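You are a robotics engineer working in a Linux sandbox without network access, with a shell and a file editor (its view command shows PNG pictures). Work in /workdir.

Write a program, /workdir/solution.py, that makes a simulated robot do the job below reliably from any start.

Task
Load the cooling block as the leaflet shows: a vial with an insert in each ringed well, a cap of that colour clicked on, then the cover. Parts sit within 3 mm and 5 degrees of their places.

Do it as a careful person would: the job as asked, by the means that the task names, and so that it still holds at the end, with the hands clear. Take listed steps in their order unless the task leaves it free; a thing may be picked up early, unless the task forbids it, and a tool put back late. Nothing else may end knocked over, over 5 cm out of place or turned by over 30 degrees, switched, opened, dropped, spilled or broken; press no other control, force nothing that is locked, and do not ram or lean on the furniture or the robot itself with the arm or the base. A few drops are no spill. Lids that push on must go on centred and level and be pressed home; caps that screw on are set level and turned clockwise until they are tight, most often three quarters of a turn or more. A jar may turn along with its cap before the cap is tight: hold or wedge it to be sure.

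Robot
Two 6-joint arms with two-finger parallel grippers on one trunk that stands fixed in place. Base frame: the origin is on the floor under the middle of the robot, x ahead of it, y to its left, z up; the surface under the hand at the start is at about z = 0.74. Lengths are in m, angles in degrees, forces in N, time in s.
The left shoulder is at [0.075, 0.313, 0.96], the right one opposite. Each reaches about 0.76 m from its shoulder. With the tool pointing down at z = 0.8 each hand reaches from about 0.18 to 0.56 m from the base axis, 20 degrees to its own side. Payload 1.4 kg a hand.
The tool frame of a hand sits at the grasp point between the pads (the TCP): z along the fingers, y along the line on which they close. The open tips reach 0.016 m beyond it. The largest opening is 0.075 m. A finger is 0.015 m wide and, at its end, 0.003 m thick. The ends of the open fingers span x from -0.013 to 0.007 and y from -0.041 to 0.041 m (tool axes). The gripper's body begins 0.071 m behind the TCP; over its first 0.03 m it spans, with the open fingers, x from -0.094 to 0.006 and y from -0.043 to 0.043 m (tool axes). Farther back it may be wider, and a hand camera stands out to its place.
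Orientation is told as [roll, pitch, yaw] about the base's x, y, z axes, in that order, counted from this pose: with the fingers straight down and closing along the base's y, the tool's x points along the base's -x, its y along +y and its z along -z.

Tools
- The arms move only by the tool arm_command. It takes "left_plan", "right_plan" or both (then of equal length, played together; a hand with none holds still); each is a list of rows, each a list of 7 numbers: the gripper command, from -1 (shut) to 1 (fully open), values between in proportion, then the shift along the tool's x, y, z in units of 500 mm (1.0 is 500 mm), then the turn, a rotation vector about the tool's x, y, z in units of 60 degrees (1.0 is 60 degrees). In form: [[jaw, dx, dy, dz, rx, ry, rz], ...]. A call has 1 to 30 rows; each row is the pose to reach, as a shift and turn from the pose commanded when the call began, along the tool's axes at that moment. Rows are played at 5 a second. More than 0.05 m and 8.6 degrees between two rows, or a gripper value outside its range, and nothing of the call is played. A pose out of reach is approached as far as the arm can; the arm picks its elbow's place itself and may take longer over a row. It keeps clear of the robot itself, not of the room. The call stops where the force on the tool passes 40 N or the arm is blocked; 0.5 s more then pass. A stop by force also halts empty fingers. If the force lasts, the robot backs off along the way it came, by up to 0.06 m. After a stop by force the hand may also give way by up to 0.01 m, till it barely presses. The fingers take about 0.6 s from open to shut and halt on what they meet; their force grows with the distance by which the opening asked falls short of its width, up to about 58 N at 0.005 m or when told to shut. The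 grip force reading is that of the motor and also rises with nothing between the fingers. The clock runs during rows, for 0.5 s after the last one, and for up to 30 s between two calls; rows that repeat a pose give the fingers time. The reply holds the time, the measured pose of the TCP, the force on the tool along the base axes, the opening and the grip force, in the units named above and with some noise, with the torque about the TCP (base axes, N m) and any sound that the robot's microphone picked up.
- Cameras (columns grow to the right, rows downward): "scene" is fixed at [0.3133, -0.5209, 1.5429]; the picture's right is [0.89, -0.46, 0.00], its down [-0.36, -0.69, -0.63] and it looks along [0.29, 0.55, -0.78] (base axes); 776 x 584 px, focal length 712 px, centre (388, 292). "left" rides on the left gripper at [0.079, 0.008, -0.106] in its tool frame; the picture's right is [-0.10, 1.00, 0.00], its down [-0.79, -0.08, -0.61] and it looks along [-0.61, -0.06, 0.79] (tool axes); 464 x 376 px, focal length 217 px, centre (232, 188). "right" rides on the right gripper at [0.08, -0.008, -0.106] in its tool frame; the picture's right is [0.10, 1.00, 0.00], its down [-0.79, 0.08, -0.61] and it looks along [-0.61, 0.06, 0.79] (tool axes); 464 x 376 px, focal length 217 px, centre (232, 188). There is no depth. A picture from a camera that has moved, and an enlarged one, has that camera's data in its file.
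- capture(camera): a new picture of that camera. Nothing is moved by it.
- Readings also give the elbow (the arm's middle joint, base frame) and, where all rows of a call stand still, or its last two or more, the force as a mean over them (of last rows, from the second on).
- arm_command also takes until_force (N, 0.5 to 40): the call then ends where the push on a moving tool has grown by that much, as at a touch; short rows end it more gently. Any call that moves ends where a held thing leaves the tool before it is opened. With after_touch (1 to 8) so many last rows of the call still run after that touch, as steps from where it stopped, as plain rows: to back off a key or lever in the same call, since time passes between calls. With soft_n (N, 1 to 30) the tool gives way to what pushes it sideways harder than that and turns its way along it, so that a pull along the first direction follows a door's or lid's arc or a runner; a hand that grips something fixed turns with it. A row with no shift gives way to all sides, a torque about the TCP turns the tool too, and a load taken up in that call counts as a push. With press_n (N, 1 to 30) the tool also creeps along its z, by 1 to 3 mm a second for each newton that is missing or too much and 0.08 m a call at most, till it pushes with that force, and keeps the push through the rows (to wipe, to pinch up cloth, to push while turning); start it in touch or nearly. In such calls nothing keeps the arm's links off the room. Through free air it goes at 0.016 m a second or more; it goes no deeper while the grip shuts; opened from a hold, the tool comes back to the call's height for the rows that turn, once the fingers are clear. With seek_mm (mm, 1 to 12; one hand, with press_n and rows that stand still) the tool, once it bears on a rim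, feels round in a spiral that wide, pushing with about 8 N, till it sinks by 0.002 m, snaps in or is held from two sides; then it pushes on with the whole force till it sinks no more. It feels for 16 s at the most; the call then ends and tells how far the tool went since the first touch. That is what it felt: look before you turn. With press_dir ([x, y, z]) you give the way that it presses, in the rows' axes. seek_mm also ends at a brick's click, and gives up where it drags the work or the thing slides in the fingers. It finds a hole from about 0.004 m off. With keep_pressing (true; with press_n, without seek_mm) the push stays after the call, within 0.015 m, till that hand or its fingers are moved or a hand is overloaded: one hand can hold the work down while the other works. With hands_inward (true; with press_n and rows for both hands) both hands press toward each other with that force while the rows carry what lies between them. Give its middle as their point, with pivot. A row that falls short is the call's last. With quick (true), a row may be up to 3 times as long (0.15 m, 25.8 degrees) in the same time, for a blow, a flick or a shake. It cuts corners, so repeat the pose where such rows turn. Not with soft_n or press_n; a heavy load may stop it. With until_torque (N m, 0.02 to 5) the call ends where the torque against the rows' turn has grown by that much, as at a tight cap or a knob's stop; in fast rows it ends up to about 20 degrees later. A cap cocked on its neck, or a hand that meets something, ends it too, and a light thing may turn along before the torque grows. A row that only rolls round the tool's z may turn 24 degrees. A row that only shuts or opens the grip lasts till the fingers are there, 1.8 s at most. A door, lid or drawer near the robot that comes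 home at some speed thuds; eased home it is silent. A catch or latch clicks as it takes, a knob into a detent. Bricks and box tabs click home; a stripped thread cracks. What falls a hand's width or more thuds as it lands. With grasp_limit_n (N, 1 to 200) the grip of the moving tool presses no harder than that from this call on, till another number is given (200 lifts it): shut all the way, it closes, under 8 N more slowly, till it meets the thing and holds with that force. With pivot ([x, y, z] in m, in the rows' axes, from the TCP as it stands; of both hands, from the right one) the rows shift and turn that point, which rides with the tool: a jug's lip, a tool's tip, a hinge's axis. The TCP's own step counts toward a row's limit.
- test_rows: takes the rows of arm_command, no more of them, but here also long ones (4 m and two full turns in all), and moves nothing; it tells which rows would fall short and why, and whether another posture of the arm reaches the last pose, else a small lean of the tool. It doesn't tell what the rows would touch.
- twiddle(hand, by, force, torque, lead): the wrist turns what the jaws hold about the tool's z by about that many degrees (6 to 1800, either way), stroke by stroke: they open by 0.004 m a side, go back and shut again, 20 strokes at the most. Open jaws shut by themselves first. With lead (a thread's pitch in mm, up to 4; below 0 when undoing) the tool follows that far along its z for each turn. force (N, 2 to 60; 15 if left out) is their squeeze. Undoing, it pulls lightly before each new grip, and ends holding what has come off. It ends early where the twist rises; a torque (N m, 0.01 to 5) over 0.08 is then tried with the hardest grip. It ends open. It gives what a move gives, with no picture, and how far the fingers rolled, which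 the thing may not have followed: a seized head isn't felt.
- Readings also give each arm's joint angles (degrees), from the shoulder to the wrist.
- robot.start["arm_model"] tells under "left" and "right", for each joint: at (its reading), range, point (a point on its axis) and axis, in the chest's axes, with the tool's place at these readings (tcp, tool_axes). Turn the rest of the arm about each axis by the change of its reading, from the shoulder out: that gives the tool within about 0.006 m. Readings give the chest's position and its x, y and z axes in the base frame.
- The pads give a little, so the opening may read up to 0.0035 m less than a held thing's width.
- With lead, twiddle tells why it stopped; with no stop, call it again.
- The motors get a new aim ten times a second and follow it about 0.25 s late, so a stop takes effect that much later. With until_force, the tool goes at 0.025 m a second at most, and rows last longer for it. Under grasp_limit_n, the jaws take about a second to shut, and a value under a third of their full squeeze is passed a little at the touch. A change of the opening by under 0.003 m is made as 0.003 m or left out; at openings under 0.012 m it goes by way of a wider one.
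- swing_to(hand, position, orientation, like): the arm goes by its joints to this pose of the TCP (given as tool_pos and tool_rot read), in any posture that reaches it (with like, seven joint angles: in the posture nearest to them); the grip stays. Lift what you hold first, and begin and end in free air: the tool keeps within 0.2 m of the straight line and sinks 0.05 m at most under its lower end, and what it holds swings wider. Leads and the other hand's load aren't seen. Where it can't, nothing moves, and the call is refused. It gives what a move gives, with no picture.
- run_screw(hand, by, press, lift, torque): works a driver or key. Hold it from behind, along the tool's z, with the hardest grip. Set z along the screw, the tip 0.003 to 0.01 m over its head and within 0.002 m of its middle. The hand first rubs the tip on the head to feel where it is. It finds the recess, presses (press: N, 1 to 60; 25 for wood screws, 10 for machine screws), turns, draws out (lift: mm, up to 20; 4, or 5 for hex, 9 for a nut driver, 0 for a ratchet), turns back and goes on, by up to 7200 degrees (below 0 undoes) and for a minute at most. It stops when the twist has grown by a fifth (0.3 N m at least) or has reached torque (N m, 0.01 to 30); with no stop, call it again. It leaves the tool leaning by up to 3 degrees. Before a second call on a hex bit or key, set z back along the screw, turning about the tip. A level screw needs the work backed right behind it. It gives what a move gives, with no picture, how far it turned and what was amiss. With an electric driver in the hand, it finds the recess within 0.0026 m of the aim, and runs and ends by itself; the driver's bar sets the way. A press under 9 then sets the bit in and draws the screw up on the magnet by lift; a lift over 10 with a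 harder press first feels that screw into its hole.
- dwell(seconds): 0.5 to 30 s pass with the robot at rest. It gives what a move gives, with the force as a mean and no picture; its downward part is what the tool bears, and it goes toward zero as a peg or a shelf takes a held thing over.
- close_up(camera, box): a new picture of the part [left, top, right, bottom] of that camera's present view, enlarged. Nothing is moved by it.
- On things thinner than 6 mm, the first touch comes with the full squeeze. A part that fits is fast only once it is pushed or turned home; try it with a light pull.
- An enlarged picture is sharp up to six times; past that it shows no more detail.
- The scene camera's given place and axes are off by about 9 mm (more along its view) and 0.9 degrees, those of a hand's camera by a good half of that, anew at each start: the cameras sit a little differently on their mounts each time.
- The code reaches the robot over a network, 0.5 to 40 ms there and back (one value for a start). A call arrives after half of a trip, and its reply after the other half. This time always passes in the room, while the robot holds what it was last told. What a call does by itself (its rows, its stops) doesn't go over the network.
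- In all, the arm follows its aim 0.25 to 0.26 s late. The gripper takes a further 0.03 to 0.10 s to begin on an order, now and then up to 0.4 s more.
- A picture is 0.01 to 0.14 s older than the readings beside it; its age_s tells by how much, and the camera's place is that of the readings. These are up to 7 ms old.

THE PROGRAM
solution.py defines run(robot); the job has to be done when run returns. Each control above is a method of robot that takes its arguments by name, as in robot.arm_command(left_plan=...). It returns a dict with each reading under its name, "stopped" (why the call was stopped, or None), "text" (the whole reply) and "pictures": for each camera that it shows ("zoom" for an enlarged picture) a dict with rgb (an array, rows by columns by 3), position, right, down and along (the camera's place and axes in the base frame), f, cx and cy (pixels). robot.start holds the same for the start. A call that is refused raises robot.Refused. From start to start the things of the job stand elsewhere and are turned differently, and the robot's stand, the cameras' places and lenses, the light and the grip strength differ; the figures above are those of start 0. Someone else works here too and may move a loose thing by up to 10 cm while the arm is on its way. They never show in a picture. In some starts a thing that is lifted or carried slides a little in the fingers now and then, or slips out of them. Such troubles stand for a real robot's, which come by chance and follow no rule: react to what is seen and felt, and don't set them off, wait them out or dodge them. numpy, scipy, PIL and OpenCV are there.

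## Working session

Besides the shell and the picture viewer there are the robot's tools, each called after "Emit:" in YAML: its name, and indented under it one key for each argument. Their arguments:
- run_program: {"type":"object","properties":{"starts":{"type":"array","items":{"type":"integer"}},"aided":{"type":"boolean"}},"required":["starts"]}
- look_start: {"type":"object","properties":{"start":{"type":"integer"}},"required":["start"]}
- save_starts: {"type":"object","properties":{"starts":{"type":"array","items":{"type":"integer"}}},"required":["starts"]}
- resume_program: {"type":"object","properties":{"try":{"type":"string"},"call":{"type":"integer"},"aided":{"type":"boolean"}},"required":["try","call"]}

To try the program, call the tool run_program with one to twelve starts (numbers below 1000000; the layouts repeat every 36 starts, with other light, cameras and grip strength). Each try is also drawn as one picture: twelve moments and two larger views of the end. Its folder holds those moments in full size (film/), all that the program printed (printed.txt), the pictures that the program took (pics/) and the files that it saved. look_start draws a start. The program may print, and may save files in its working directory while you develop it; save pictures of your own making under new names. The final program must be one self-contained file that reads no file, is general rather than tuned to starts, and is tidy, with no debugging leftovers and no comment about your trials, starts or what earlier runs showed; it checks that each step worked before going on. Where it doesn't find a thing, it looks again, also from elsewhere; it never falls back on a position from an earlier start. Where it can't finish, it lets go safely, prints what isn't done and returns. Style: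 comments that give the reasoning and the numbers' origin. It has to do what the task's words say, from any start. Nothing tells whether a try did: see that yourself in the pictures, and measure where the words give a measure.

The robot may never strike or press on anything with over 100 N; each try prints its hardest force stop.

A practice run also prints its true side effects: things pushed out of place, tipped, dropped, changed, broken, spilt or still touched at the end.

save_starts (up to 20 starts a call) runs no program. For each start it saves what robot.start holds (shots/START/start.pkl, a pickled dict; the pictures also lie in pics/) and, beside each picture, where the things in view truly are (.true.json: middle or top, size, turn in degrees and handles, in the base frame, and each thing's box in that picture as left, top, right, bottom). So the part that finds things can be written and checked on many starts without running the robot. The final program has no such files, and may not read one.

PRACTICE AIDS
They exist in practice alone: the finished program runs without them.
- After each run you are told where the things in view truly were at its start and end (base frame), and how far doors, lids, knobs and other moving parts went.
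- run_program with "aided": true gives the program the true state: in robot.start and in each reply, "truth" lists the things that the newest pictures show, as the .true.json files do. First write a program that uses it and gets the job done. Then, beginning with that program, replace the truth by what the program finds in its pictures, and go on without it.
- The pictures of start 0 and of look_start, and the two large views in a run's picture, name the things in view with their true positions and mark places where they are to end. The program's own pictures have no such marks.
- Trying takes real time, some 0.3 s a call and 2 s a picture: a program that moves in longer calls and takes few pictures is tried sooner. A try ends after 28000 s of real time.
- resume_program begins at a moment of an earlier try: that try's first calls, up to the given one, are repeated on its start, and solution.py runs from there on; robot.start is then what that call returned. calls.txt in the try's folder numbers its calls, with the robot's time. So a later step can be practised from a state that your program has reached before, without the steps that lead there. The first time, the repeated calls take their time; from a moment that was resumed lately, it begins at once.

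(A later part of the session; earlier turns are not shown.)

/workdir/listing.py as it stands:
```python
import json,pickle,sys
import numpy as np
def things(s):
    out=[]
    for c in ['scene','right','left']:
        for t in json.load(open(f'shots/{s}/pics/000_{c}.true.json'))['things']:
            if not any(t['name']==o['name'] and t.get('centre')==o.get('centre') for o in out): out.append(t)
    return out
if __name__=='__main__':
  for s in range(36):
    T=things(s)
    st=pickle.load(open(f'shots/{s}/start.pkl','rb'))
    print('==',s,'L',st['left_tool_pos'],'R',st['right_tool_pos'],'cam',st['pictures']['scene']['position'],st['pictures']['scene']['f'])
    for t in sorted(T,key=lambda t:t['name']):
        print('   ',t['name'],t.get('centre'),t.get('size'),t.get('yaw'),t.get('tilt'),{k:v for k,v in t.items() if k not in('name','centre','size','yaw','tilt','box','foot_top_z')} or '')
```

View /workdir/v/m0.png

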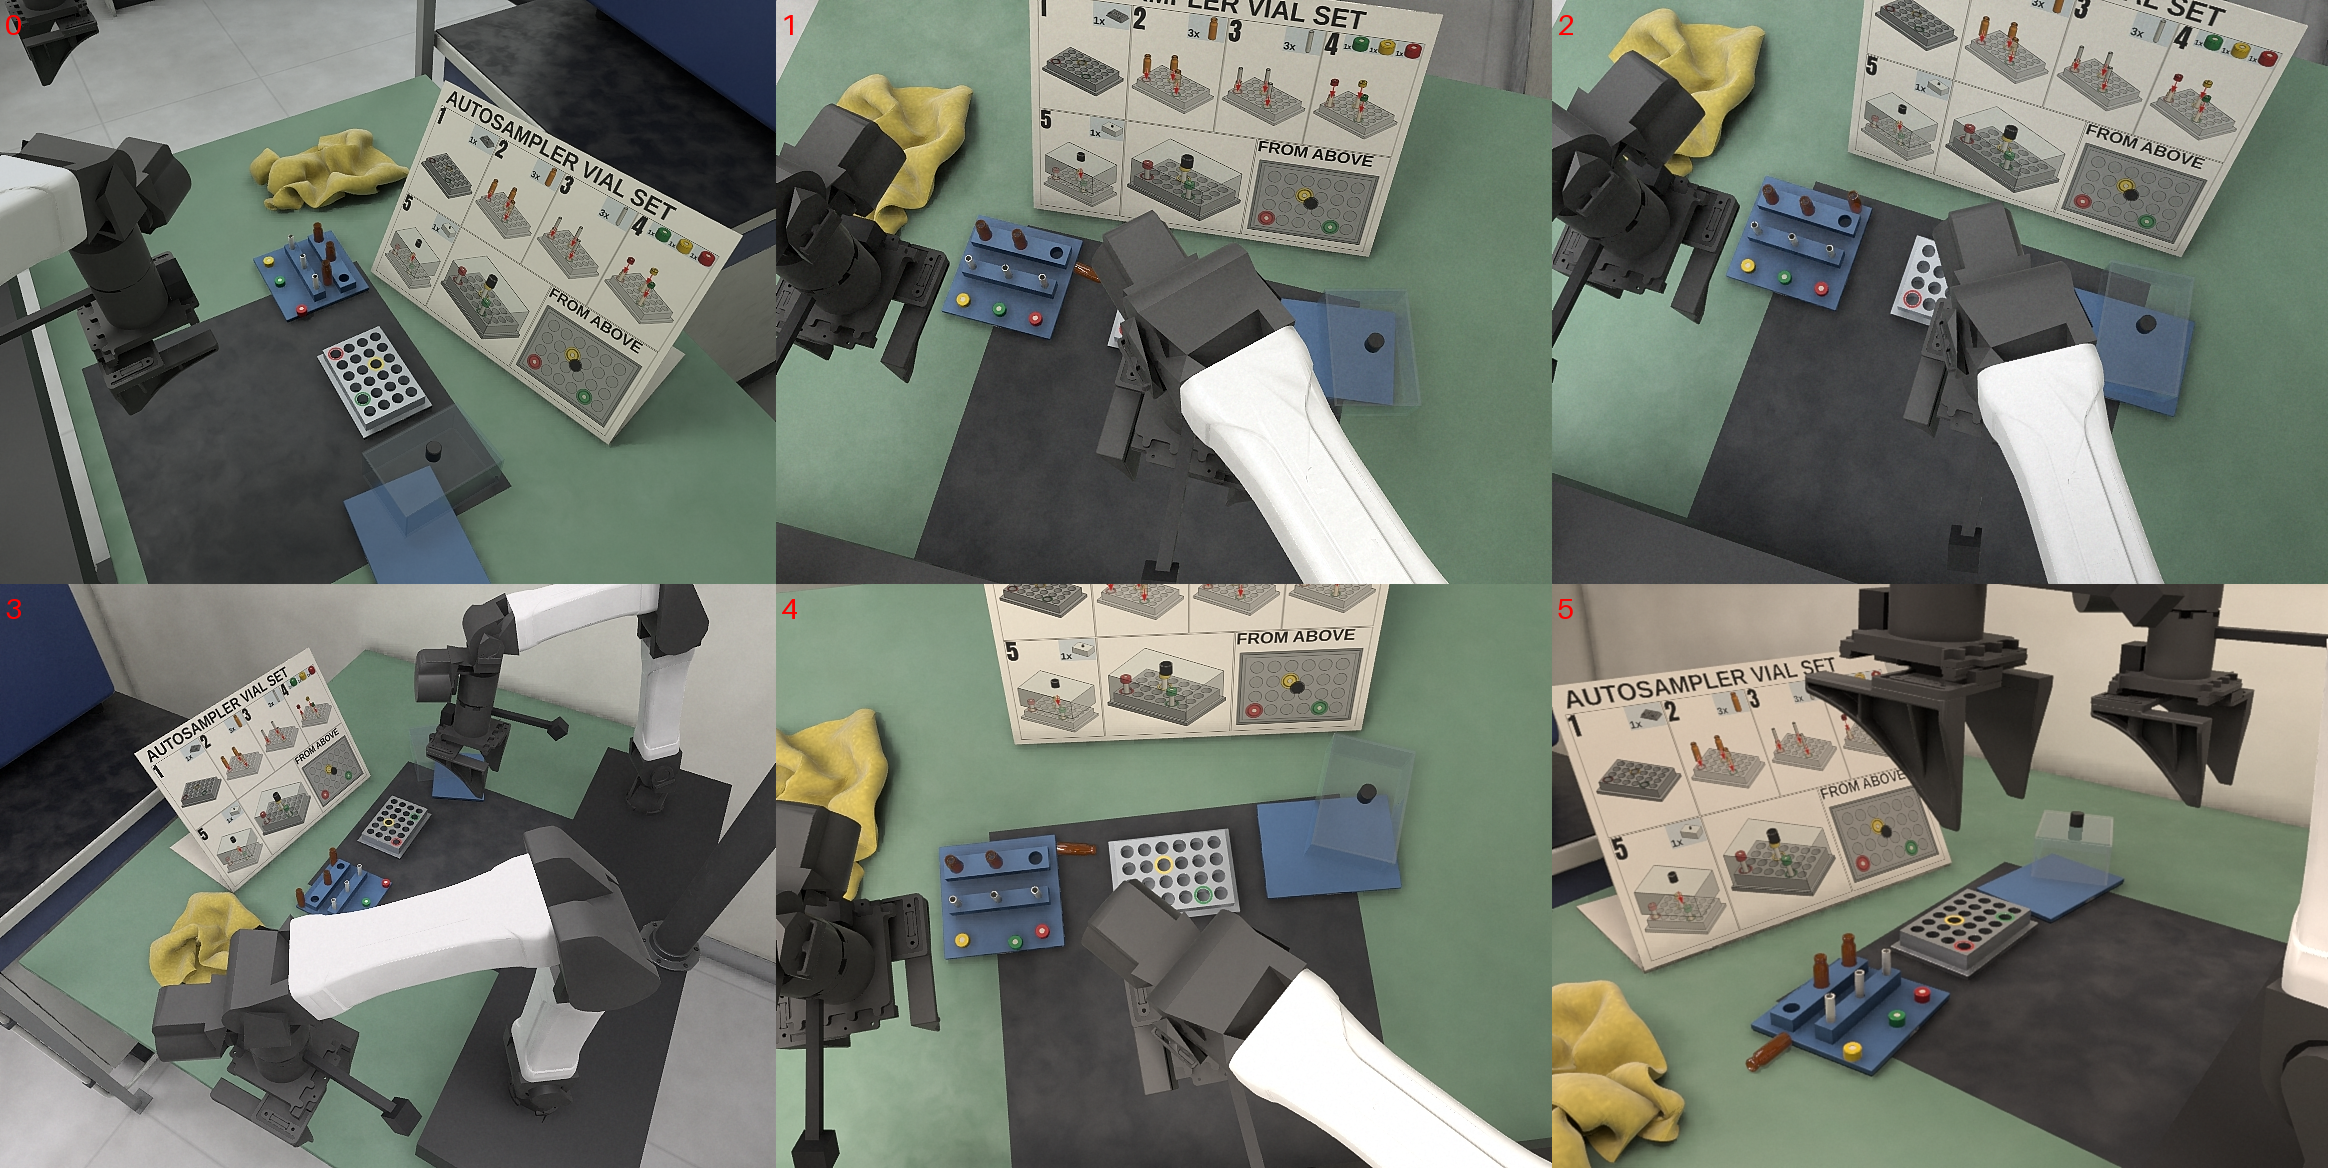

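View /workdir/v/m5.png

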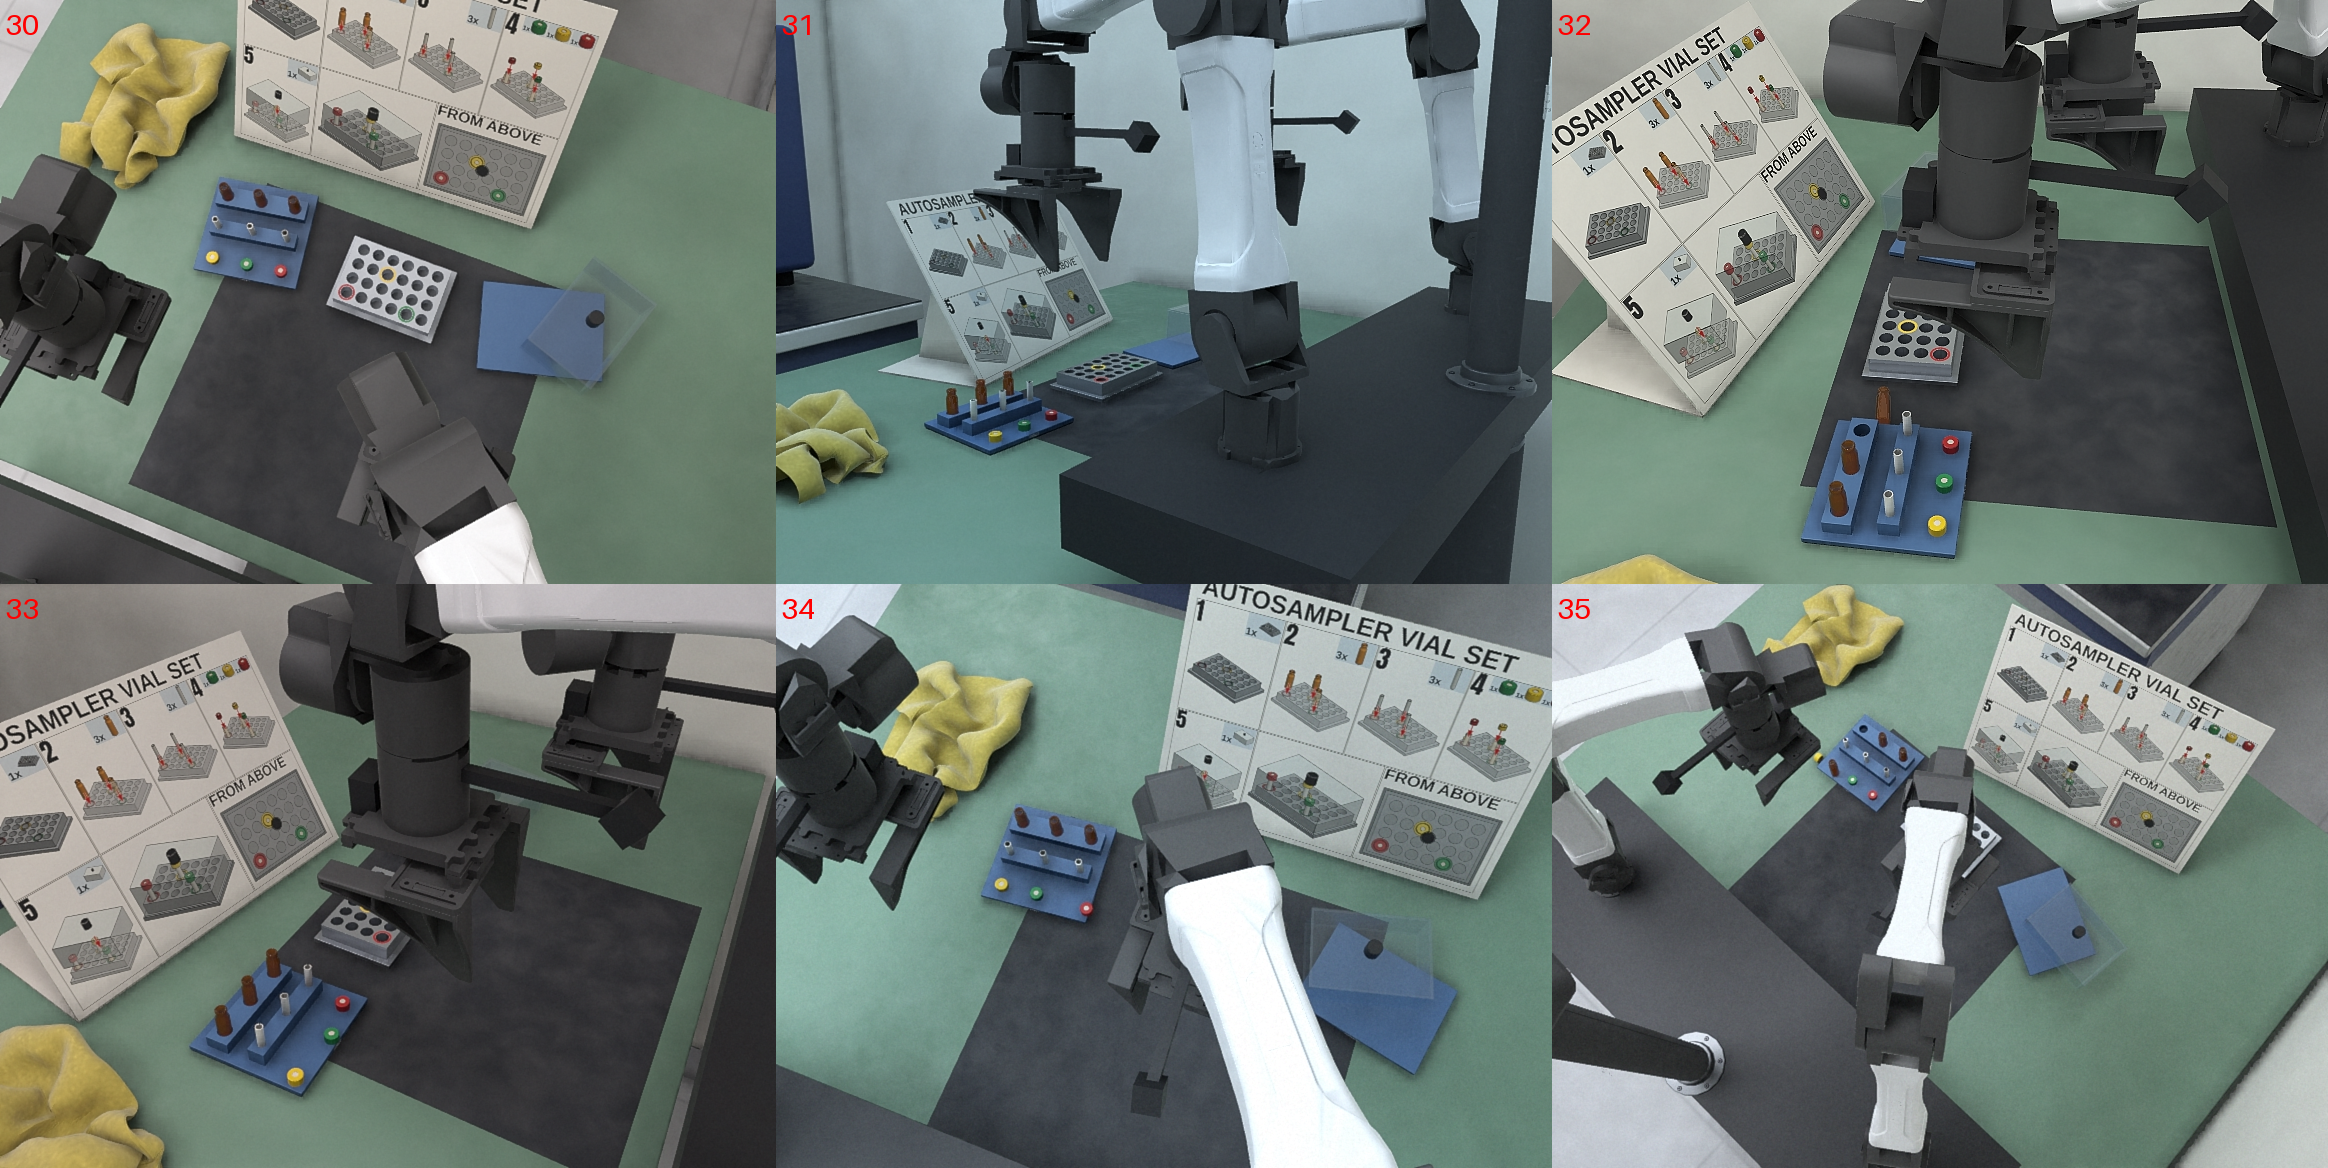

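View /workdir/v/m4.png

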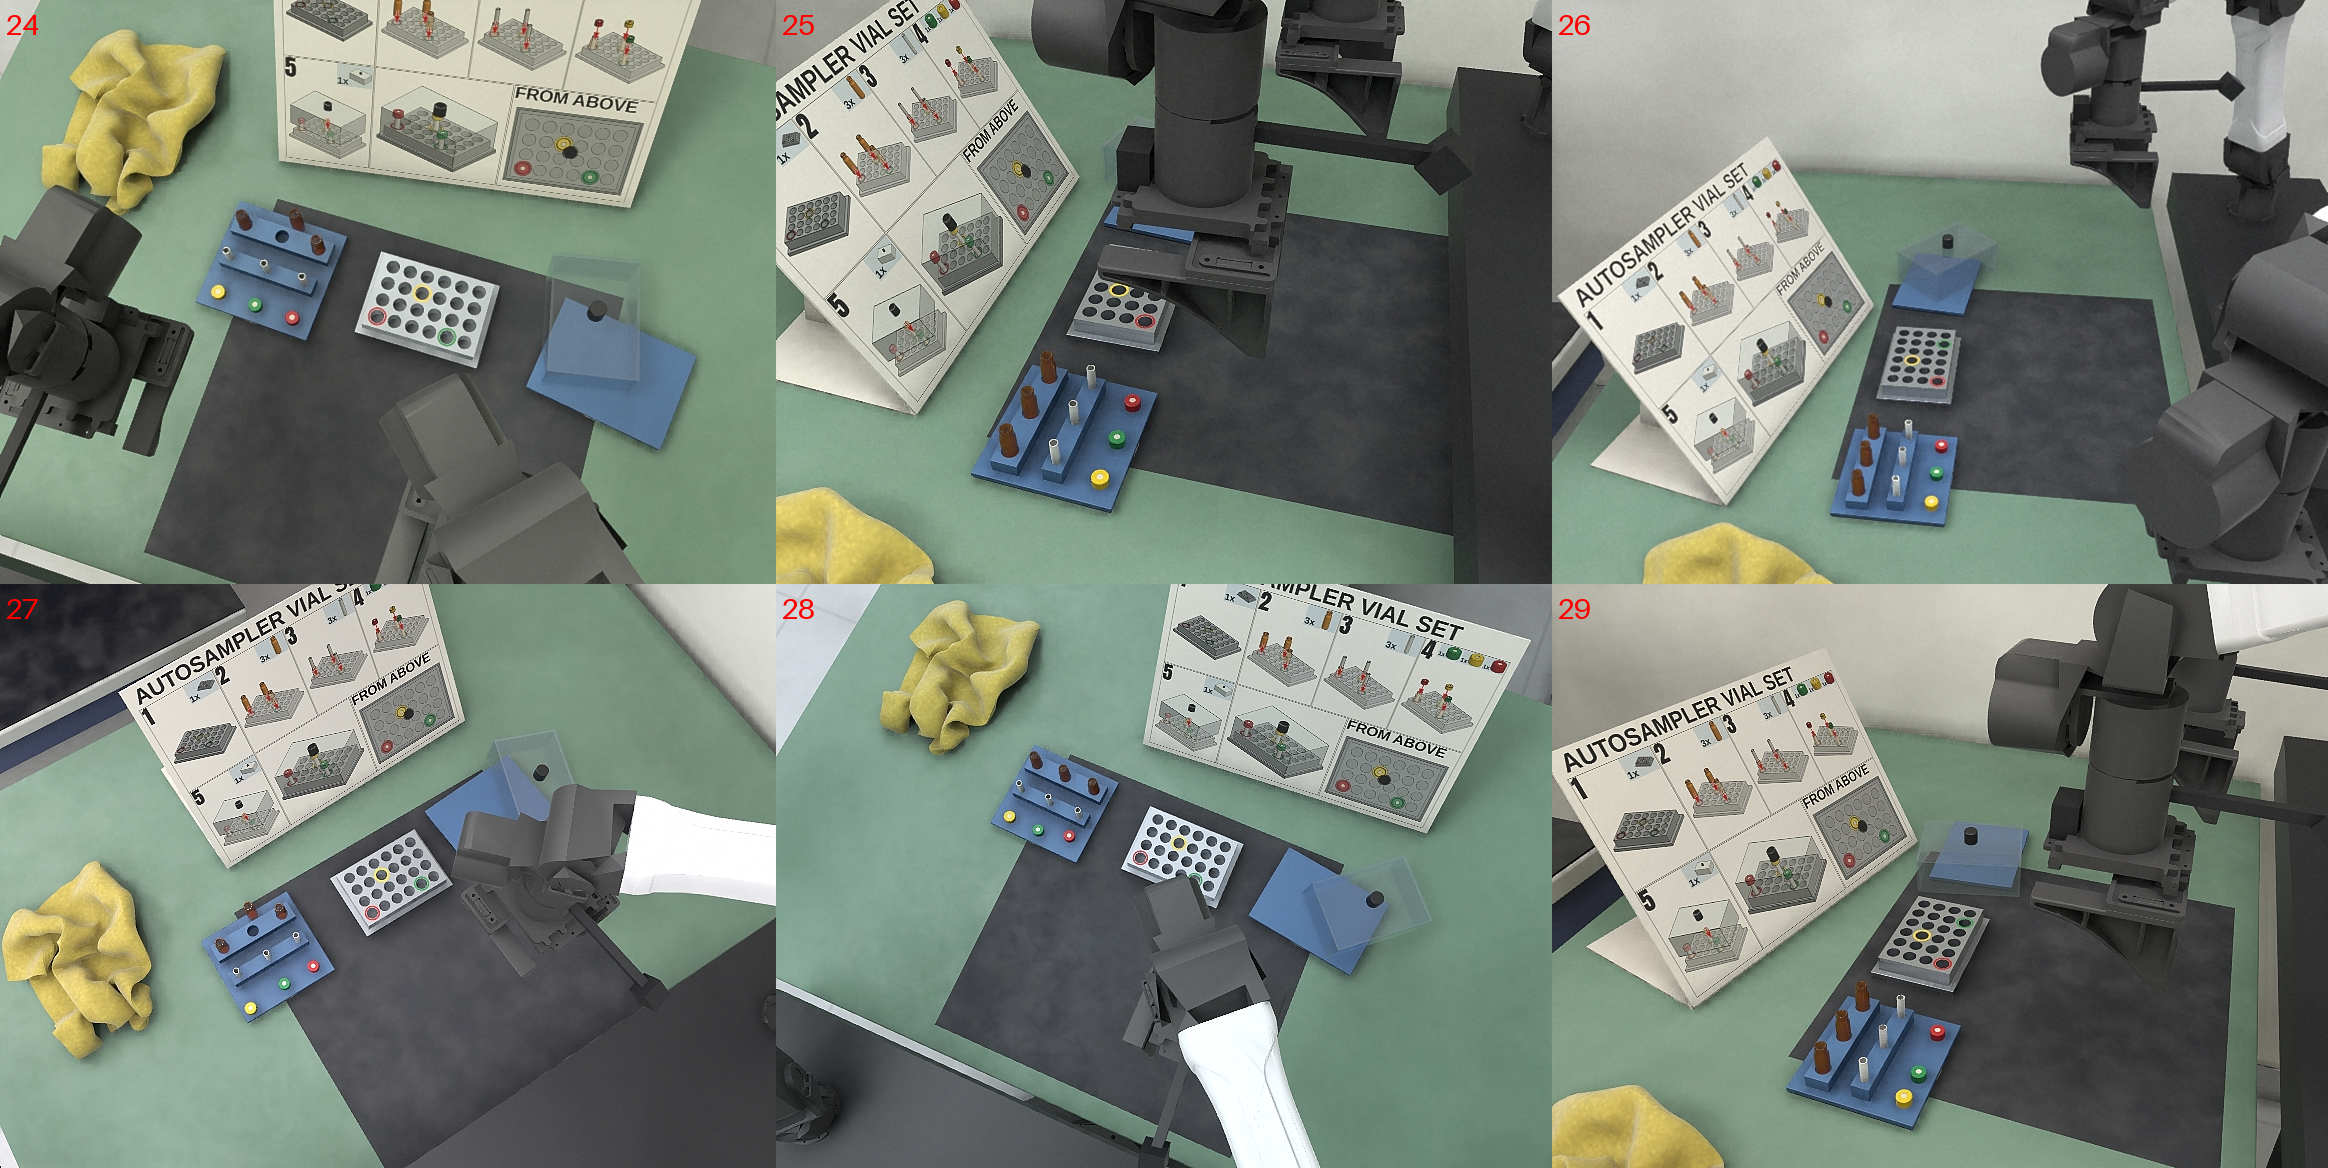

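```bash
cd /workdir; cat > solution.py <<'E'
import numpy as np, time, pickle, os, sys
from scipy.spatial.transform import Rotation as Rot
R0=np.diag([-1.,1,-1])
def rot_of(rpy): return Rot.from_euler('xyz',rpy,degrees=True).as_matrix()@R0
def rpy_of(R): return Rot.from_matrix(R@R0).as_euler('xyz',degrees=True)
def tool(az,tilt): return rot_of([0,-tilt,az])
def run(robot):
    print(os.getcwd(), os.listdir('.'), os.path.exists('/workdir/listing.py'), os.cpu_count(), sys.version)
    print([m for m in dir(robot) if not m.startswith('_')])
    log=[]
    def T(name,**kw):
        t=time.time(); r=getattr(robot,name)(**kw); print('>>',name,{k:v for k,v in kw.items() if 'plan' not in k},round(time.time()-t,2),'s', {k:(v['rgb'].shape,v['f'],v['cx'],v['cy']) for k,v in r.get('pictures',{}).items()}); log.append((name,kw,r)); return r
    r=T('swing_to',hand='left',position=[0.50,0.18,0.86],orientation=[0,-20,-10]); print(r['text'])
    r=T('capture',camera='left'); print(r['text'])
    r=T('close_up',camera='left',box=[150,60,310,190]); print(r['text'])
    r=T('arm_command',left_plan=[[1,0.02,0,0.04,0,0,0],[1,0.04,0,0.08,0,0,0]]); print(r['text']); print(r.keys())
    r=T('close_up',camera='left',box=[130,100,330,240])
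    r=T('close_up',camera='left',box=[192,130,269,192])
    r=T('close_up',camera='left',box=[0,0,464,376])
    r=T('test_rows',left_plan=[[1,-0.4,0,0,0,0,0]]); print(r['text'])
    r=T('swing_to',hand='right',position=[0.45,-0.25,0.87],orientation=[0,-20,0]); print(r['text'])
    r=T('capture',camera='right')
    r=T('close_up',camera='right',box=[130,80,330,240])
    r=T('swing_to',hand='left',position=[0.51,-0.03,0.82],orientation=[0,-25,-35]); print(r['text'])
    r=T('capture',camera='left')
    r=T('close_up',camera='left',box=[130,80,330,240])
    r=T('arm_command',left_plan=[[-1,0,0,0,0,0,0]]); print(r['text'])
    r=T('close_up',camera='left',box=[170,110,290,210])
    r=T('capture',camera='scene')
    r=T('dwell',seconds=0.5); print(r['text'])
    pickle.dump(log,open('log.pkl','wb'))
E
```

```text
(no output)
```

Emit:
run_program:
  starts: [0]
  aided: true

```text
start 0: the program ran to its end; ended at 7 s after 18 calls; force stops 0; side effects: none; picture: runs/004_start0/film.png
truly, at the start (base frame, m): amber vial middle [0.581, 0.2, 0.77], turned -91.0 degrees; vial insert middle [0.537, 0.201, 0.768], turned -91.0 degrees; amber vial middle [0.581, 0.155, 0.77], turned -91.0 degrees; vial insert middle [0.537, 0.156, 0.768], turned -91.0 degrees; amber vial middle [0.56, 0.124, 0.77], turned 93.0 degrees; vial insert middle [0.536, 0.111, 0.768], turned -91.0 degrees; clear block cover middle [0.538, -0.215, 0.781], turned 4.0 degrees; red snap cap middle [0.503, 0.091, 0.752], turned 25.0 degrees; yellow snap cap middle [0.497, 0.201, 0.752], turned -91.0 degrees; green snap cap middle [0.497, 0.156, 0.752], turned -91.0 degrees; vial cooling block middle [0.54, -0.06, 0.753], turned -90.0 degrees; cover board middle [0.482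, -0.275, 0.744], turned -95.0 degrees; vial board middle [0.545, 0.156, 0.752], turned -91.0 degrees
truly, at the end (base frame, m): clear block cover middle [0.538, -0.215, 0.781], turned 4.0 degrees; red snap cap middle [0.503, 0.091, 0.752], turned 25.0 degrees; yellow snap cap middle [0.497, 0.201, 0.752], turned -91.0 degrees; vial cooling block middle [0.54, -0.06, 0.753], turned -90.0 degrees; cover board middle [0.482, -0.275, 0.744], turned -95.0 degrees; vial board middle [0.545, 0.156, 0.752], turned -91.0 degrees; vial set leaflet middle [0.783, -0.054, 0.873], turned -72.0 degrees; yellow duster middle [0.658, 0.346, 0.757], its own corners [[0.551, 0.416, 0.741], [0.554, 0.314, 0.741], [0.747, 0.337, 0.741], [0.698, 0.455, 0.741]], 33% lying open
 [0.257, 0.1522, 1.095]
right_tool_pos: [0.4524, -0.2515, 0.8741]
right_tool_rot: [0.1, -20.4, -0.4]
right_contact_force: [0.3, -0.1, 1.7]
right_ft_torque: [-0.03, -0.01, -0.05]
right_width: 0.075
right_finger_force: 0.1
right_joint angles: [7.3, 21.7, 0.0, 103.1, 34.9, 92.6, 7.2]
right_elbow: [0.177, -0.285, 1.205]
chest position: [-0.0002, -0.0002, 0.9599]
chest axes: [[1.0, -0.0001, 0.0], [0.0001, 1.0, 0.0], [0.0, 0.0, 1.0]]
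>> capture {'camera': 'left'} 0.31 s {'left': ((376, 464, 3), 217.2, 232.0, 188.0)}
>> close_up {'camera': 'left', 'box': [130, 80, 330, 240]} 0.25 s {'zoom': ((376, 464, 3), 503.8, 236.6, 253.0)}
>> arm_command {} 0.31 s {}
clock: 5.9
left_tool_pos: [0.5086, -0.0321, 0.8227]
left_tool_rot: [0.0, -25.0, -35.2]
left_contact_force: [-2.4, 1.3, -0.4]
left_mean force: [-1.74, 0.96, -0.08]
left_ft_torque: [0.02, 0.01, 0.01]
left_width: 0.0
left_finger_force: 44.4
left_joint angles: [36.6, 59.3, 0.0, 52.7, 43.0, 90.6, 1.3]
left_elbow: [0.2582, 0.153, 1.0952]
right_tool_pos: [0.4525, -0.2509, 0.8738]
right_tool_rot: [0.1, -20.4, -0.3]
right_contact_force: [-0.3, 0.2, 1.3]
right_mean force: [-0.08, -0.42, 0.33]
right_ft_torque: [0.02, -0.03, -0.01]
right_width: 0.075
right_finger_force: 0.1
right_joint angles: [7.4, 21.7, 0.0, 103.1, 34.9, 92.6, 7.2]
right_elbow: [0.177, -0.285, 1.205]
left joints allow a turn about the tool's z of: [120.0, -120.0]
chest position: [-0.0002, -0.0002, 0.9599]
chest axes: [[1.0, 0.0, 0.0], [0.0, 1.0, 0.0], [0.0, 0.0, 1.0]]
>> close_up {'camera': 'left', 'box': [170, 110, 290, 210]} 0.37 s {'zoom': ((376, 464, 3), 816.6, 239.5, 293.3)}
>> capture {'camera': 'scene'} 0.52 s {'scene': ((584, 776, 3), 712.2, 388.0, 292.0)}
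>> dwell {'seconds': 0.5} 0.31 s {}
clock: 7.0
left_tool_pos: [0.5086, -0.0321, 0.8227]
left_tool_rot: [0.0, -25.0, -35.2]
left_contact_force: [-2.4, 1.3, 0.0]
left_mean force: [-2.19, 1.2, 0.01]
left_ft_torque: [0.02, 0.03, 0.03]
left_width: 0.0
left_finger_force: 44.6
left_joint angles: [36.6, 59.3, 0.0, 52.7, 43.0, 90.6, 1.3]
left_elbow: [0.2582, 0.153, 1.0952]
right_tool_pos: [0.4524, -0.2509, 0.8738]
right_tool_rot: [0.1, -20.4, -0.3]
right_contact_force: [-0.3, -0.4, 0.3]
right_mean force: [-0.44, -0.65, 0.13]
right_ft_torque: [0.01, -0.02, 0.01]
right_width: 0.075
right_finger_force: 0.1
right_joint angles: [7.4, 21.8, 0.0, 103.1, 34.9, 92.6, 7.2]
right_elbow: [0.177, -0.285, 1.205]
chest position: [-0.0002, -0.0002, 0.9599]
chest axes: [[1.0, 0.0, 0.0], [0.0, 1.0, 0.0], [0.0, 0.0, 1.0]]
```

```bash
cd /workdir; ls runs/004_start0 runs/004_start0/pics; head -c 900 runs/004_start0/printed.txt; echo; grep -E '^>>|^left_tool|^left_joint|allow|row' runs/004_start0/printed.txt | cut -c1-220; cat runs/004_start0/calls.txt | head -20
```

```text
runs/004_start0:
calls.txt
film
film.png
log.pkl
pics
printed.txt
solution.py

runs/004_start0/pics:
000_left.json
000_left.png
000_right.json
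000_right.png
000_scene.json
000_scene.png
002_left.json
002_left.png
003_zoom.json
003_zoom.png
005_zoom.json
005_zoom.png
006_zoom.json
006_zoom.png
007_zoom.json
007_zoom.png
010_right.json
010_right.png
011_zoom.json
011_zoom.png
013_left.json
013_left.png
014_zoom.json
014_zoom.png
017_zoom.json
017_zoom.png
018_scene.json
018_scene.png
/workdir/runs/004_start0 ['.link', 'solution.py', 'printed.txt', 'pics'] True 2 3.13.15 (main, Aug  5 2026, 12:25:43) [GCC 15.3.0]
['Refused', 'start']
>> swing_to {'hand': 'left', 'position': [0.5, 0.18, 0.86], 'orientation': [0, -20, -10]} 0.52 s {}
clock: 1.4
left_tool_pos: [0.5019, 0.1747, 0.8651]
left_tool_rot: [-0.1, -20.8, -10.6]
left_contact_force: [-2.7, 0.4, -0.8]
left_ft_torque: [-0.05, 0.0, -0.09]
left_width: 0.075
left_finger_force: 0.0
left_joint angles: [16.0, 35.4, 0.0, 84.4, 39.5, 91.8, 5.1]
left_elbow: [0.226, 0.2519, 1.1751]
right_tool_pos: [0.2662, -0.0665, 0.9616]
right_tool_rot: [-0.4, -0.1, -0.1]
right_contact_force: [0.4, 0.6, 0.1]
right_ft_torque: [0.01, -0.03, -0.02]
right_width: 0.075
right_finger_force: 0.1
right_joint angles: [43.2, 15.6, 0.0, 90.9, 73.6, 90.4, 43.3]
right_elbow: [0.126, -0.2381, 1.214]
chest position: [-0.0002, -0.0003, 0.9599]
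chest axes: [
>> swing_to {'hand': 'left', 'position': [0.5, 0.18, 0.86], 'orientation': [0, -20, -10]} 0.52 s {}
left_tool_pos: [0.5019, 0.1747, 0.8651]
left_tool_rot: [-0.1, -20.8, -10.6]
left_joint angles: [16.0, 35.4, 0.0, 84.4, 39.5, 91.8, 5.1]
>> capture {'camera': 'left'} 0.35 s {'left': ((376, 464, 3), 217.2, 232.0, 188.0)}
>> close_up {'camera': 'left', 'box': [150, 60, 310, 190]} 0.28 s {'zoom': ((376, 464, 3), 628.1, 237.8, 370.2)}
>> arm_command {} 0.31 s {}
left_tool_pos: [0.4958, 0.1797, 0.8183]
left_tool_rot: [-0.1, -20.2, -10.3]
left_joint angles: [15.6, 38.2, 0.0, 91.1, 30.7, 91.7, 5.0]
left joints allow a turn about the tool's z of: [120.0, -110.0]
dict_keys(['stopped', 'text', 'clock', 'left_tool_pos', 'left_tool_rot', 'left_contact_force', 'left_ft_torque', 'left_width', 'left_finger_force', 'left_joint angles', 'left_elbow', 'right_tool_pos', 'right_tool_rot', '
>> close_up {'camera': 'left', 'box': [130, 100, 330, 240]} 0.26 s {'zoom': ((376, 464, 3), 503.8, 236.6, 229.8)}
>> close_up {'camera': 'left', 'box': [192, 130, 269, 192]} 0.23 s {'zoom': ((376, 464, 3), 1308.7, 241.0, 350.7)}
>> close_up {'camera': 'left', 'box': [0, 0, 464, 376]} 0.24 s {'zoom': ((376, 464, 3), 217.2, 232.0, 188.0)}
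>> test_rows {} 0.07 s {}
left hand would fall short: row 1 (row 1: the arm can't take that pose from this posture; short by 0.084 m and 0.0 degrees; no clear posture reaches the last pose from here; it does with the tool turned by [-5.0, -30.0, 
>> swing_to {'hand': 'right', 'position': [0.45, -0.25, 0.87], 'orientation': [0, -20, 0]} 0.36 s {}
left_tool_pos: [0.4957, 0.1793, 0.8185]
left_tool_rot: [-0.1, -20.2, -10.3]
left_joint angles: [15.6, 38.1, 0.0, 91.1, 30.7, 91.8, 5.1]
>> capture {'camera': 'right'} 0.33 s {'right': ((376, 464, 3), 217.2, 232.0, 188.0)}
>> close_up {'camera': 'right', 'box': [130, 80, 330, 240]} 0.23 s {'zoom': ((376, 464, 3), 503.8, 236.6, 253.0)}
>> swing_to {'hand': 'left', 'position': [0.51, -0.03, 0.82], 'orientation': [0, -25, -35]} 0.35 s {}
left_tool_pos: [0.5073, -0.0333, 0.8218]
left_tool_rot: [0.0, -25.1, -35.1]
left_joint angles: [36.8, 59.1, 0.0, 53.1, 42.7, 90.7, 1.5]
>> capture {'camera': 'left'} 0.31 s {'left': ((376, 464, 3), 217.2, 232.0, 188.0)}
>> close_up {'camera': 'left', 'box': [130, 80, 330, 240]} 0.25 s {'zoom': ((376, 464, 3), 503.8, 236.6, 253.0)}
>> arm_command {} 0.31 s {}
left_tool_pos: [0.5086, -0.0321, 0.8227]
left_tool_rot: [0.0, -25.0, -35.2]
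left_joint angles: [36.6, 59.3, 0.0, 52.7, 43.0, 90.6, 1.3]
left joints allow a turn about the tool's z of: [120.0, -120.0]
>> close_up {'camera': 'left', 'box': [170, 110, 290, 210]} 0.37 s {'zoom': ((376, 464, 3), 816.6, 239.5, 293.3)}
>> capture {'camera': 'scene'} 0.52 s {'scene': ((584, 776, 3), 712.2, 388.0, 292.0)}
>> dwell {'seconds': 0.5} 0.31 s {}
left_tool_pos: [0.5086, -0.0321, 0.8227]
left_tool_rot: [0.0, -25.0, -35.2]
left_joint angles: [36.6, 59.3, 0.0, 52.7, 43.0, 90.6, 1.3]
1 1.4 s swing_to
2 1.4 s capture
3 1.4 s close_up
4 2.3 s arm_command
5 2.3 s close_up
6 2.3 s close_up
7 2.3 s close_up
8 2.3 s test_rows
9 3.5 s swing_to
10 3.5 s capture
11 3.5 s close_up
12 4.6 s swing_to
13 4.6 s capture
14 4.6 s close_up
15 5.9 s arm_command
16 5.9 s close_up
17 6.0 s capture
18 7.0 s dwell
```

```bash
cd /workdir; cat > mont.py <<'E'
import sys
from PIL import Image, ImageDraw
def mont(files,out,cols=3,scale=1.0,labels=None):
    ims=[Image.open(f).convert('RGB') if isinstance(f,str) else Image.fromarray(f) for f in files]
    ims=[i.resize((int(i.width*scale),int(i.height*scale)),Image.LANCZOS) for i in ims]
    w=max(i.width for i in ims); h=max(i.height for i in ims)
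    rows=(len(ims)+cols-1)//cols
    W=Image.new('RGB',(w*cols,h*rows))
    for k,(i,f) in enumerate(zip(ims,files)):
        lab=labels[k] if labels else (f.split('/')[-1][:-4] if isinstance(f,str) else str(k))
        ImageDraw.Draw(i).text((3,3),lab,fill=(255,0,255),font_size=14)
        W.paste(i,((k%cols)*w,(k//cols)*h))
    W.save(out)
if __name__=='__main__':
    mont(sys.argv[3:],'v/m.png',int(sys.argv[1]),float(sys.argv[2]))
E
cd runs/004_start0/pics; python3 - <<'E'
import sys; sys.path.insert(0,'/workdir')
from mont import mont
mont(['002_left.png','003_zoom.png','005_zoom.png','006_zoom.png','010_right.png','011_zoom.png','013_left.png','014_zoom.png','017_zoom.png'],'/workdir/v/m.png',3,1.3)
E
```

```text
(no output)
```

View /workdir/v/m.png

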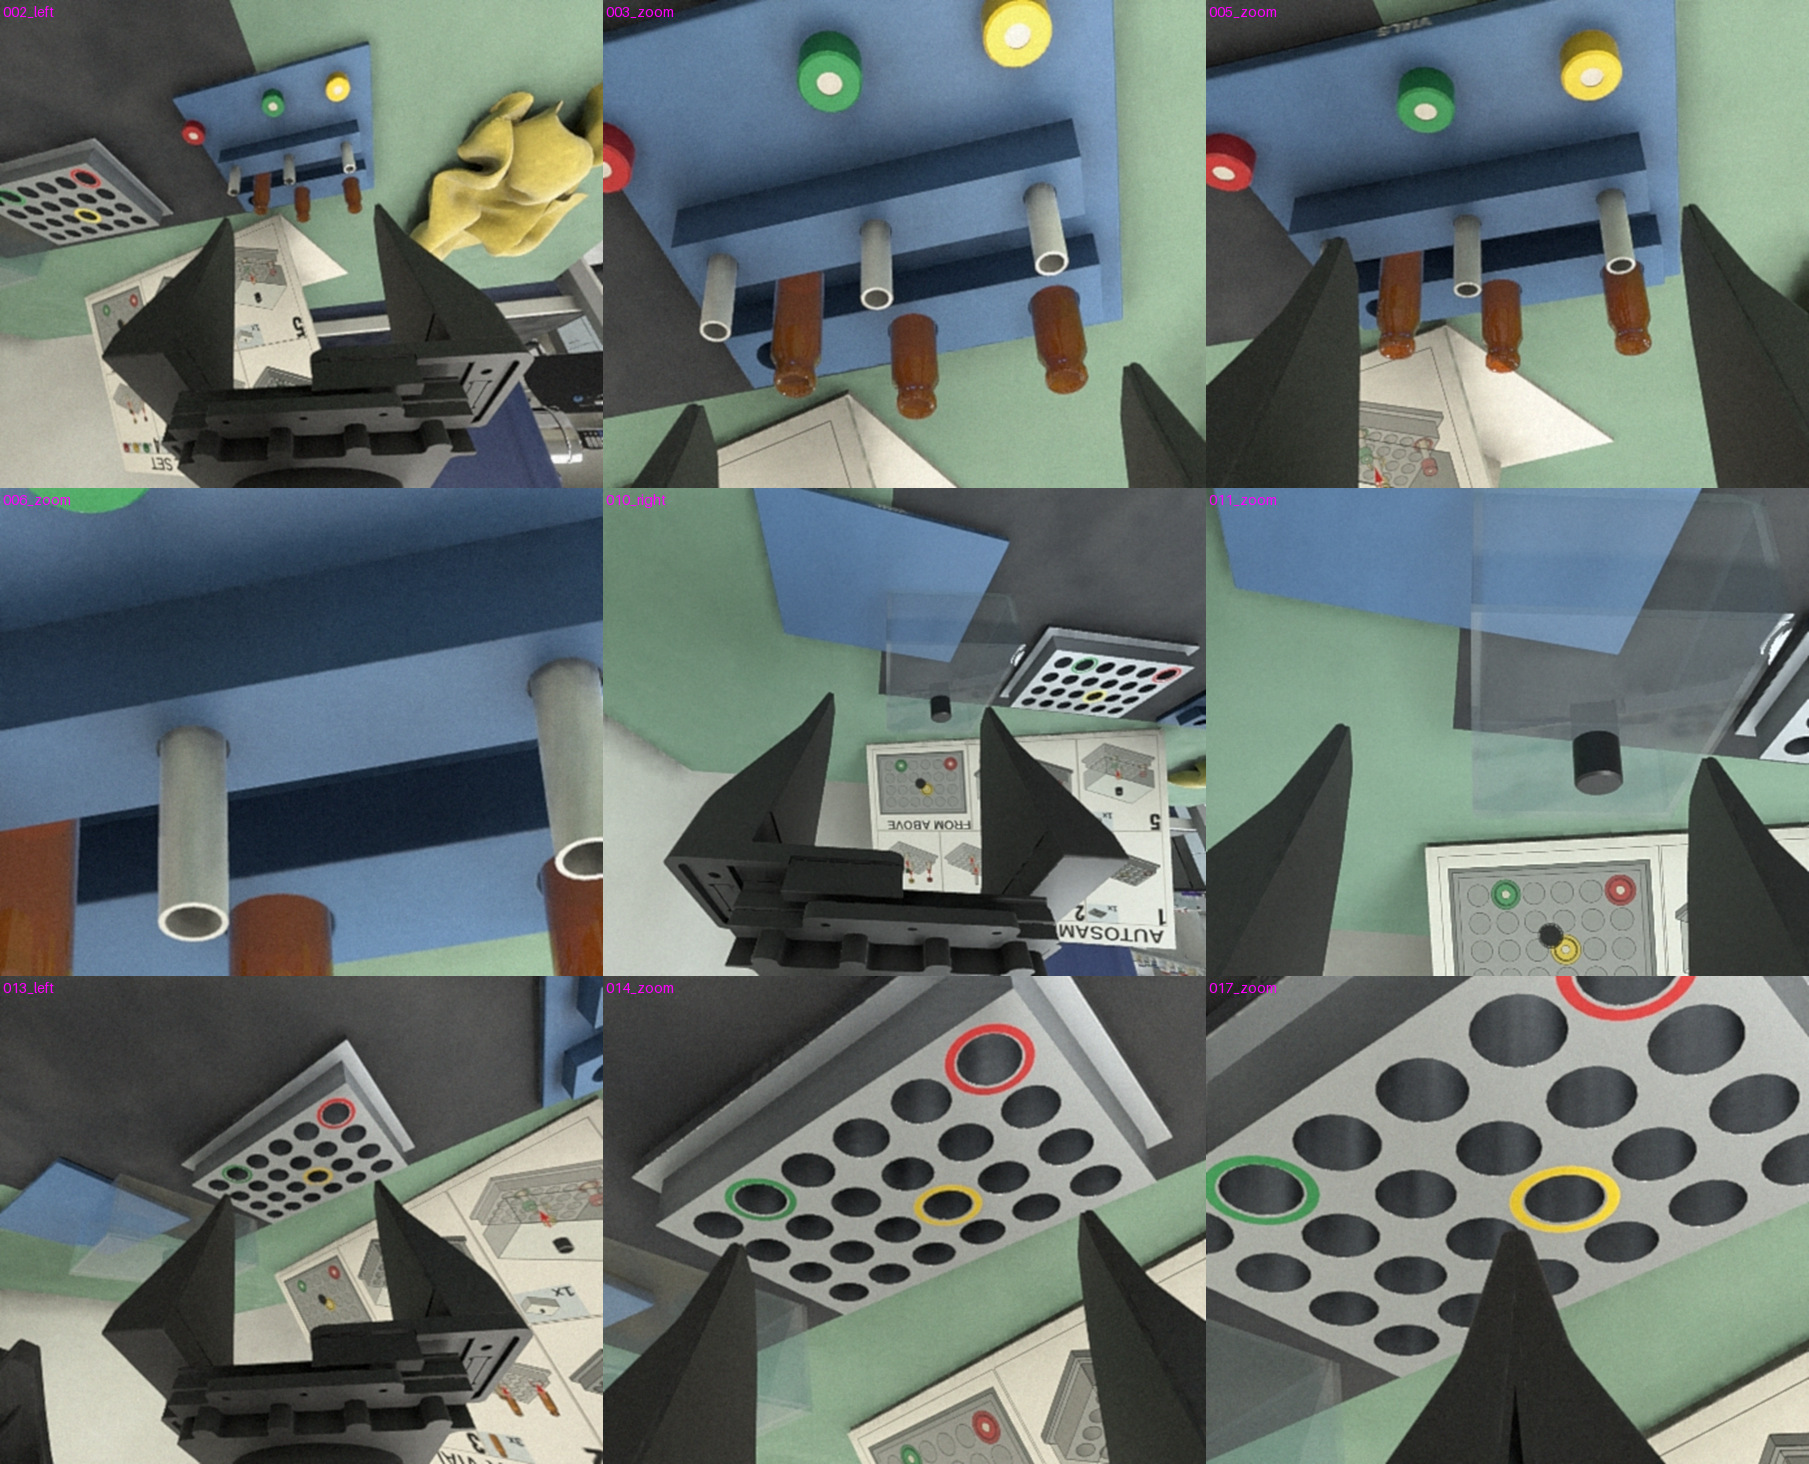

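```bash
cd /workdir; cat > kin.py <<'E'
import numpy as np
from scipy.spatial.transform import Rotation as Rot
DOWN=np.diag([-1.,1,-1])
def rv(v): return Rot.from_rotvec(v).as_matrix()
def logR(R): return Rot.from_matrix(R).as_rotvec()
def pose(R,p):
    T=np.eye(4); T[:3,:3]=R; T[:3,3]=p; return T
def inv(T): return pose(T[:3,:3].T,-T[:3,:3].T@T[:3,3])
def rot_of(rpy): return Rot.from_euler('xyz',rpy,degrees=True).as_matrix()@DOWN
def rpy_of(R): return Rot.from_matrix(R@DOWN).as_euler('xyz',degrees=True)
def tool(az,tilt,roll=0): return rot_of([roll,-tilt,az])
def ortho(R):
    u,_,v=np.linalg.svd(R); return u@v
def campose(p): return pose(ortho(np.c_[p['right'],p['down'],p['along']]),p['position'])
J=[0,1,3,4,5,6]
def skew(a): return np.array([[0,-a[2],a[1]],[a[2],0,-a[0]],[-a[1],a[0],0]])
class Chain:
    def __init__(s,start,side):
        m=start['arm_model'][side]
        s.q0=np.radians(np.array(m['at'])[J]); s.lim=np.radians(np.array(m['range'])[J])
        base=np.array([0,0,0.96])
        s.pt=np.array(m['point'])[J]+base; a=np.array(m['axis'])[J]; s.ax=a/np.linalg.norm(a,axis=1)[:,None]
        s.T0=pose(ortho(np.array(m['tool_axes']).T),np.array(m['tcp'])+base)
        s.K=[skew(a) for a in s.ax]; s.K2=[k@k for k in s.K]
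    def fk(s,q,jac=False):
        R=np.eye(3); p=np.zeros(3); A=[];P=[]
        for i in range(6):
            A.append(R@s.ax[i]); P.append(R@s.pt[i]+p)
            d=q[i]-s.q0[i]; Ri=np.eye(3)+np.sin(d)*s.K[i]+(1-np.cos(d))*s.K2[i]
            p=p+R@(s.pt[i]-Ri@s.pt[i]); R=R@Ri
        T=pose(R,p)@s.T0
        if not jac: return T
        A=np.array(A);P=np.array(P)
        return T,np.r_[np.cross(A,T[:3,3]-P).T,A.T]
    def ik(s,T,q):
        q=np.array(q,float)
        for _ in range(60):
            F,Jm=s.fk(q,True)
            e=np.r_[T[:3,3]-F[:3,3],logR(T[:3,:3]@F[:3,:3].T)]
            if np.abs(e).max()<1e-6: return q
            d=np.linalg.solve(Jm.T@Jm+1e-6*np.eye(6),Jm.T@e)
            q+=d*min(1,0.4/np.abs(d).max())
        return None
    def ok(s,q,m=0): return q is not None and (q>s.lim[:,0]+np.radians(m)).all() and (q<s.lim[:,1]-np.radians(m)).all()
class Arm:
    def __init__(s,robot,side):
        s.r=robot; s.side=side; s.c=Chain(robot.start,side); s.cmd=s.c.T0.copy(); s.jaw=1; s.read(robot.start); s.qc=s.q.copy()
    def read(s,r):
        s.T=pose(rot_of(r[s.side+'_tool_rot']),r[s.side+'_tool_pos']); s.q=np.radians(np.array(r[s.side+'_joint angles'])[J]); s.last=r; return r
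    def swing(s,T):
        r=s.read(s.r.swing_to(hand=s.side,position=T[:3,3].tolist(),orientation=rpy_of(T[:3,:3]).tolist())); s.cmd=T.copy(); s.qc=s.c.ik(T,s.q); return r
    def rows(s,Ts,jaw=None,**kw):
        if jaw is not None: s.jaw=jaw
        I=inv(s.cmd); rows=[]
        for T in Ts:
            D=I@T; rows.append([float(s.jaw),*(D[:3,3]/0.5).tolist(),*(np.degrees(logR(D[:3,:3]))/60).tolist()])
        r=s.read(s.r.arm_command(**{s.side+'_plan':rows},**kw)); s.cmd=Ts[-1].copy(); s.qc=s.c.ik(s.cmd,s.q); return r
    def line(s,T,step=0.02,hold=0,**kw):
        d=T[:3,3]-s.cmd[:3,3]; w=logR(T[:3,:3]@s.cmd[:3,:3].T)
        n=max(1,int(np.ceil(np.linalg.norm(d)/step)),int(np.ceil(np.degrees(np.linalg.norm(w))/6)))
        return s.rows([pose(rv(w*k/n)@s.cmd[:3,:3],s.cmd[:3,3]+d*k/n) for k in range(1,n+1)]+[T]*hold,**kw)
E
cat > solution.py <<'E'
import sys,pickle; sys.path.insert(0,'/workdir')
from kin import *
def zoom(robot,a,P,half):
    # close-up round the point P
    M=a.mount; C=a.T@M; x=(inv(C)@np.r_[P,1])[:3]; f=a.f
    u,v=232+f*x[0]/x[2],188+f*x[1]/x[2]; h=f*half/x[2]
    box=[max(0,int(u-h)),max(0,int(v-h*.81)),min(464,int(u+h)),min(376,int(v+h*.81))]
    return robot.close_up(camera=a.side,box=box)['pictures']['zoom']
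def run(robot):
    log=[]
    B=[t for t in robot.start['truth'] if t['name']=='vial cooling block'][0]['centre']; B=np.array([B[0],B[1],0.766])
    rng=np.random.default_rng(0)
    for side in ['left','right']:
        a=Arm(robot,side); p=robot.start['pictures'][side]; a.mount=inv(a.c.T0)@campose(p); a.f=p['f']
        o=Arm(robot,'right' if side=='left' else 'left')
        sg=1 if side=='left' else -1
        o.swing(pose(tool(0,0),[0.3,-0.35*sg,0.95]))
        n=0
        while n<26:
            az=-sg*rng.uniform(-25,70); tilt=rng.uniform(0,38); roll=rng.uniform(-12,12)
            T=pose(tool(az,tilt,roll),B+[rng.uniform(-.06,.03),rng.uniform(-.06,.06),rng.uniform(0.05,0.11)])
            q=a.c.ik(T,a.c.q0)
            if not a.c.ok(q,5) or q[2]<np.radians(35): continue
            if n==0: a.swing(T)
            else: a.line(T,step=0.03)
            r=a.read(robot.dwell(seconds=0.5))
            log.append(dict(kind='pose',side=side,cmd=a.cmd,r=r,pic=zoom(robot,a,B,0.085))); n+=1
        T=pose(tool(-30*sg,25),B+[-0.01,0,0.05]); a.line(T); qc=a.qc.copy()
        for j in range(6):
            for d in [0.4,0.8,1.2,1.6,2.0,1.6,1.2,0.8,0.4,0,-0.4,-0.8,-1.2,-1.6,-1.2,-0.8,-0.4,0]:
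                q=qc.copy(); q[j]+=np.radians(d); r=a.rows([a.c.fk(q)]*2)
                log.append(dict(kind='step',j=j,d=d,side=side,cmd=a.cmd,r=r,pic=zoom(robot,a,B,0.085)))
        a.line(pose(tool(-30*sg,25),B+[-0.05,0.05*sg,0.15]))
    pickle.dump((robot.start,log),open('log.pkl','wb'))
E
```

```text
(no output)
```

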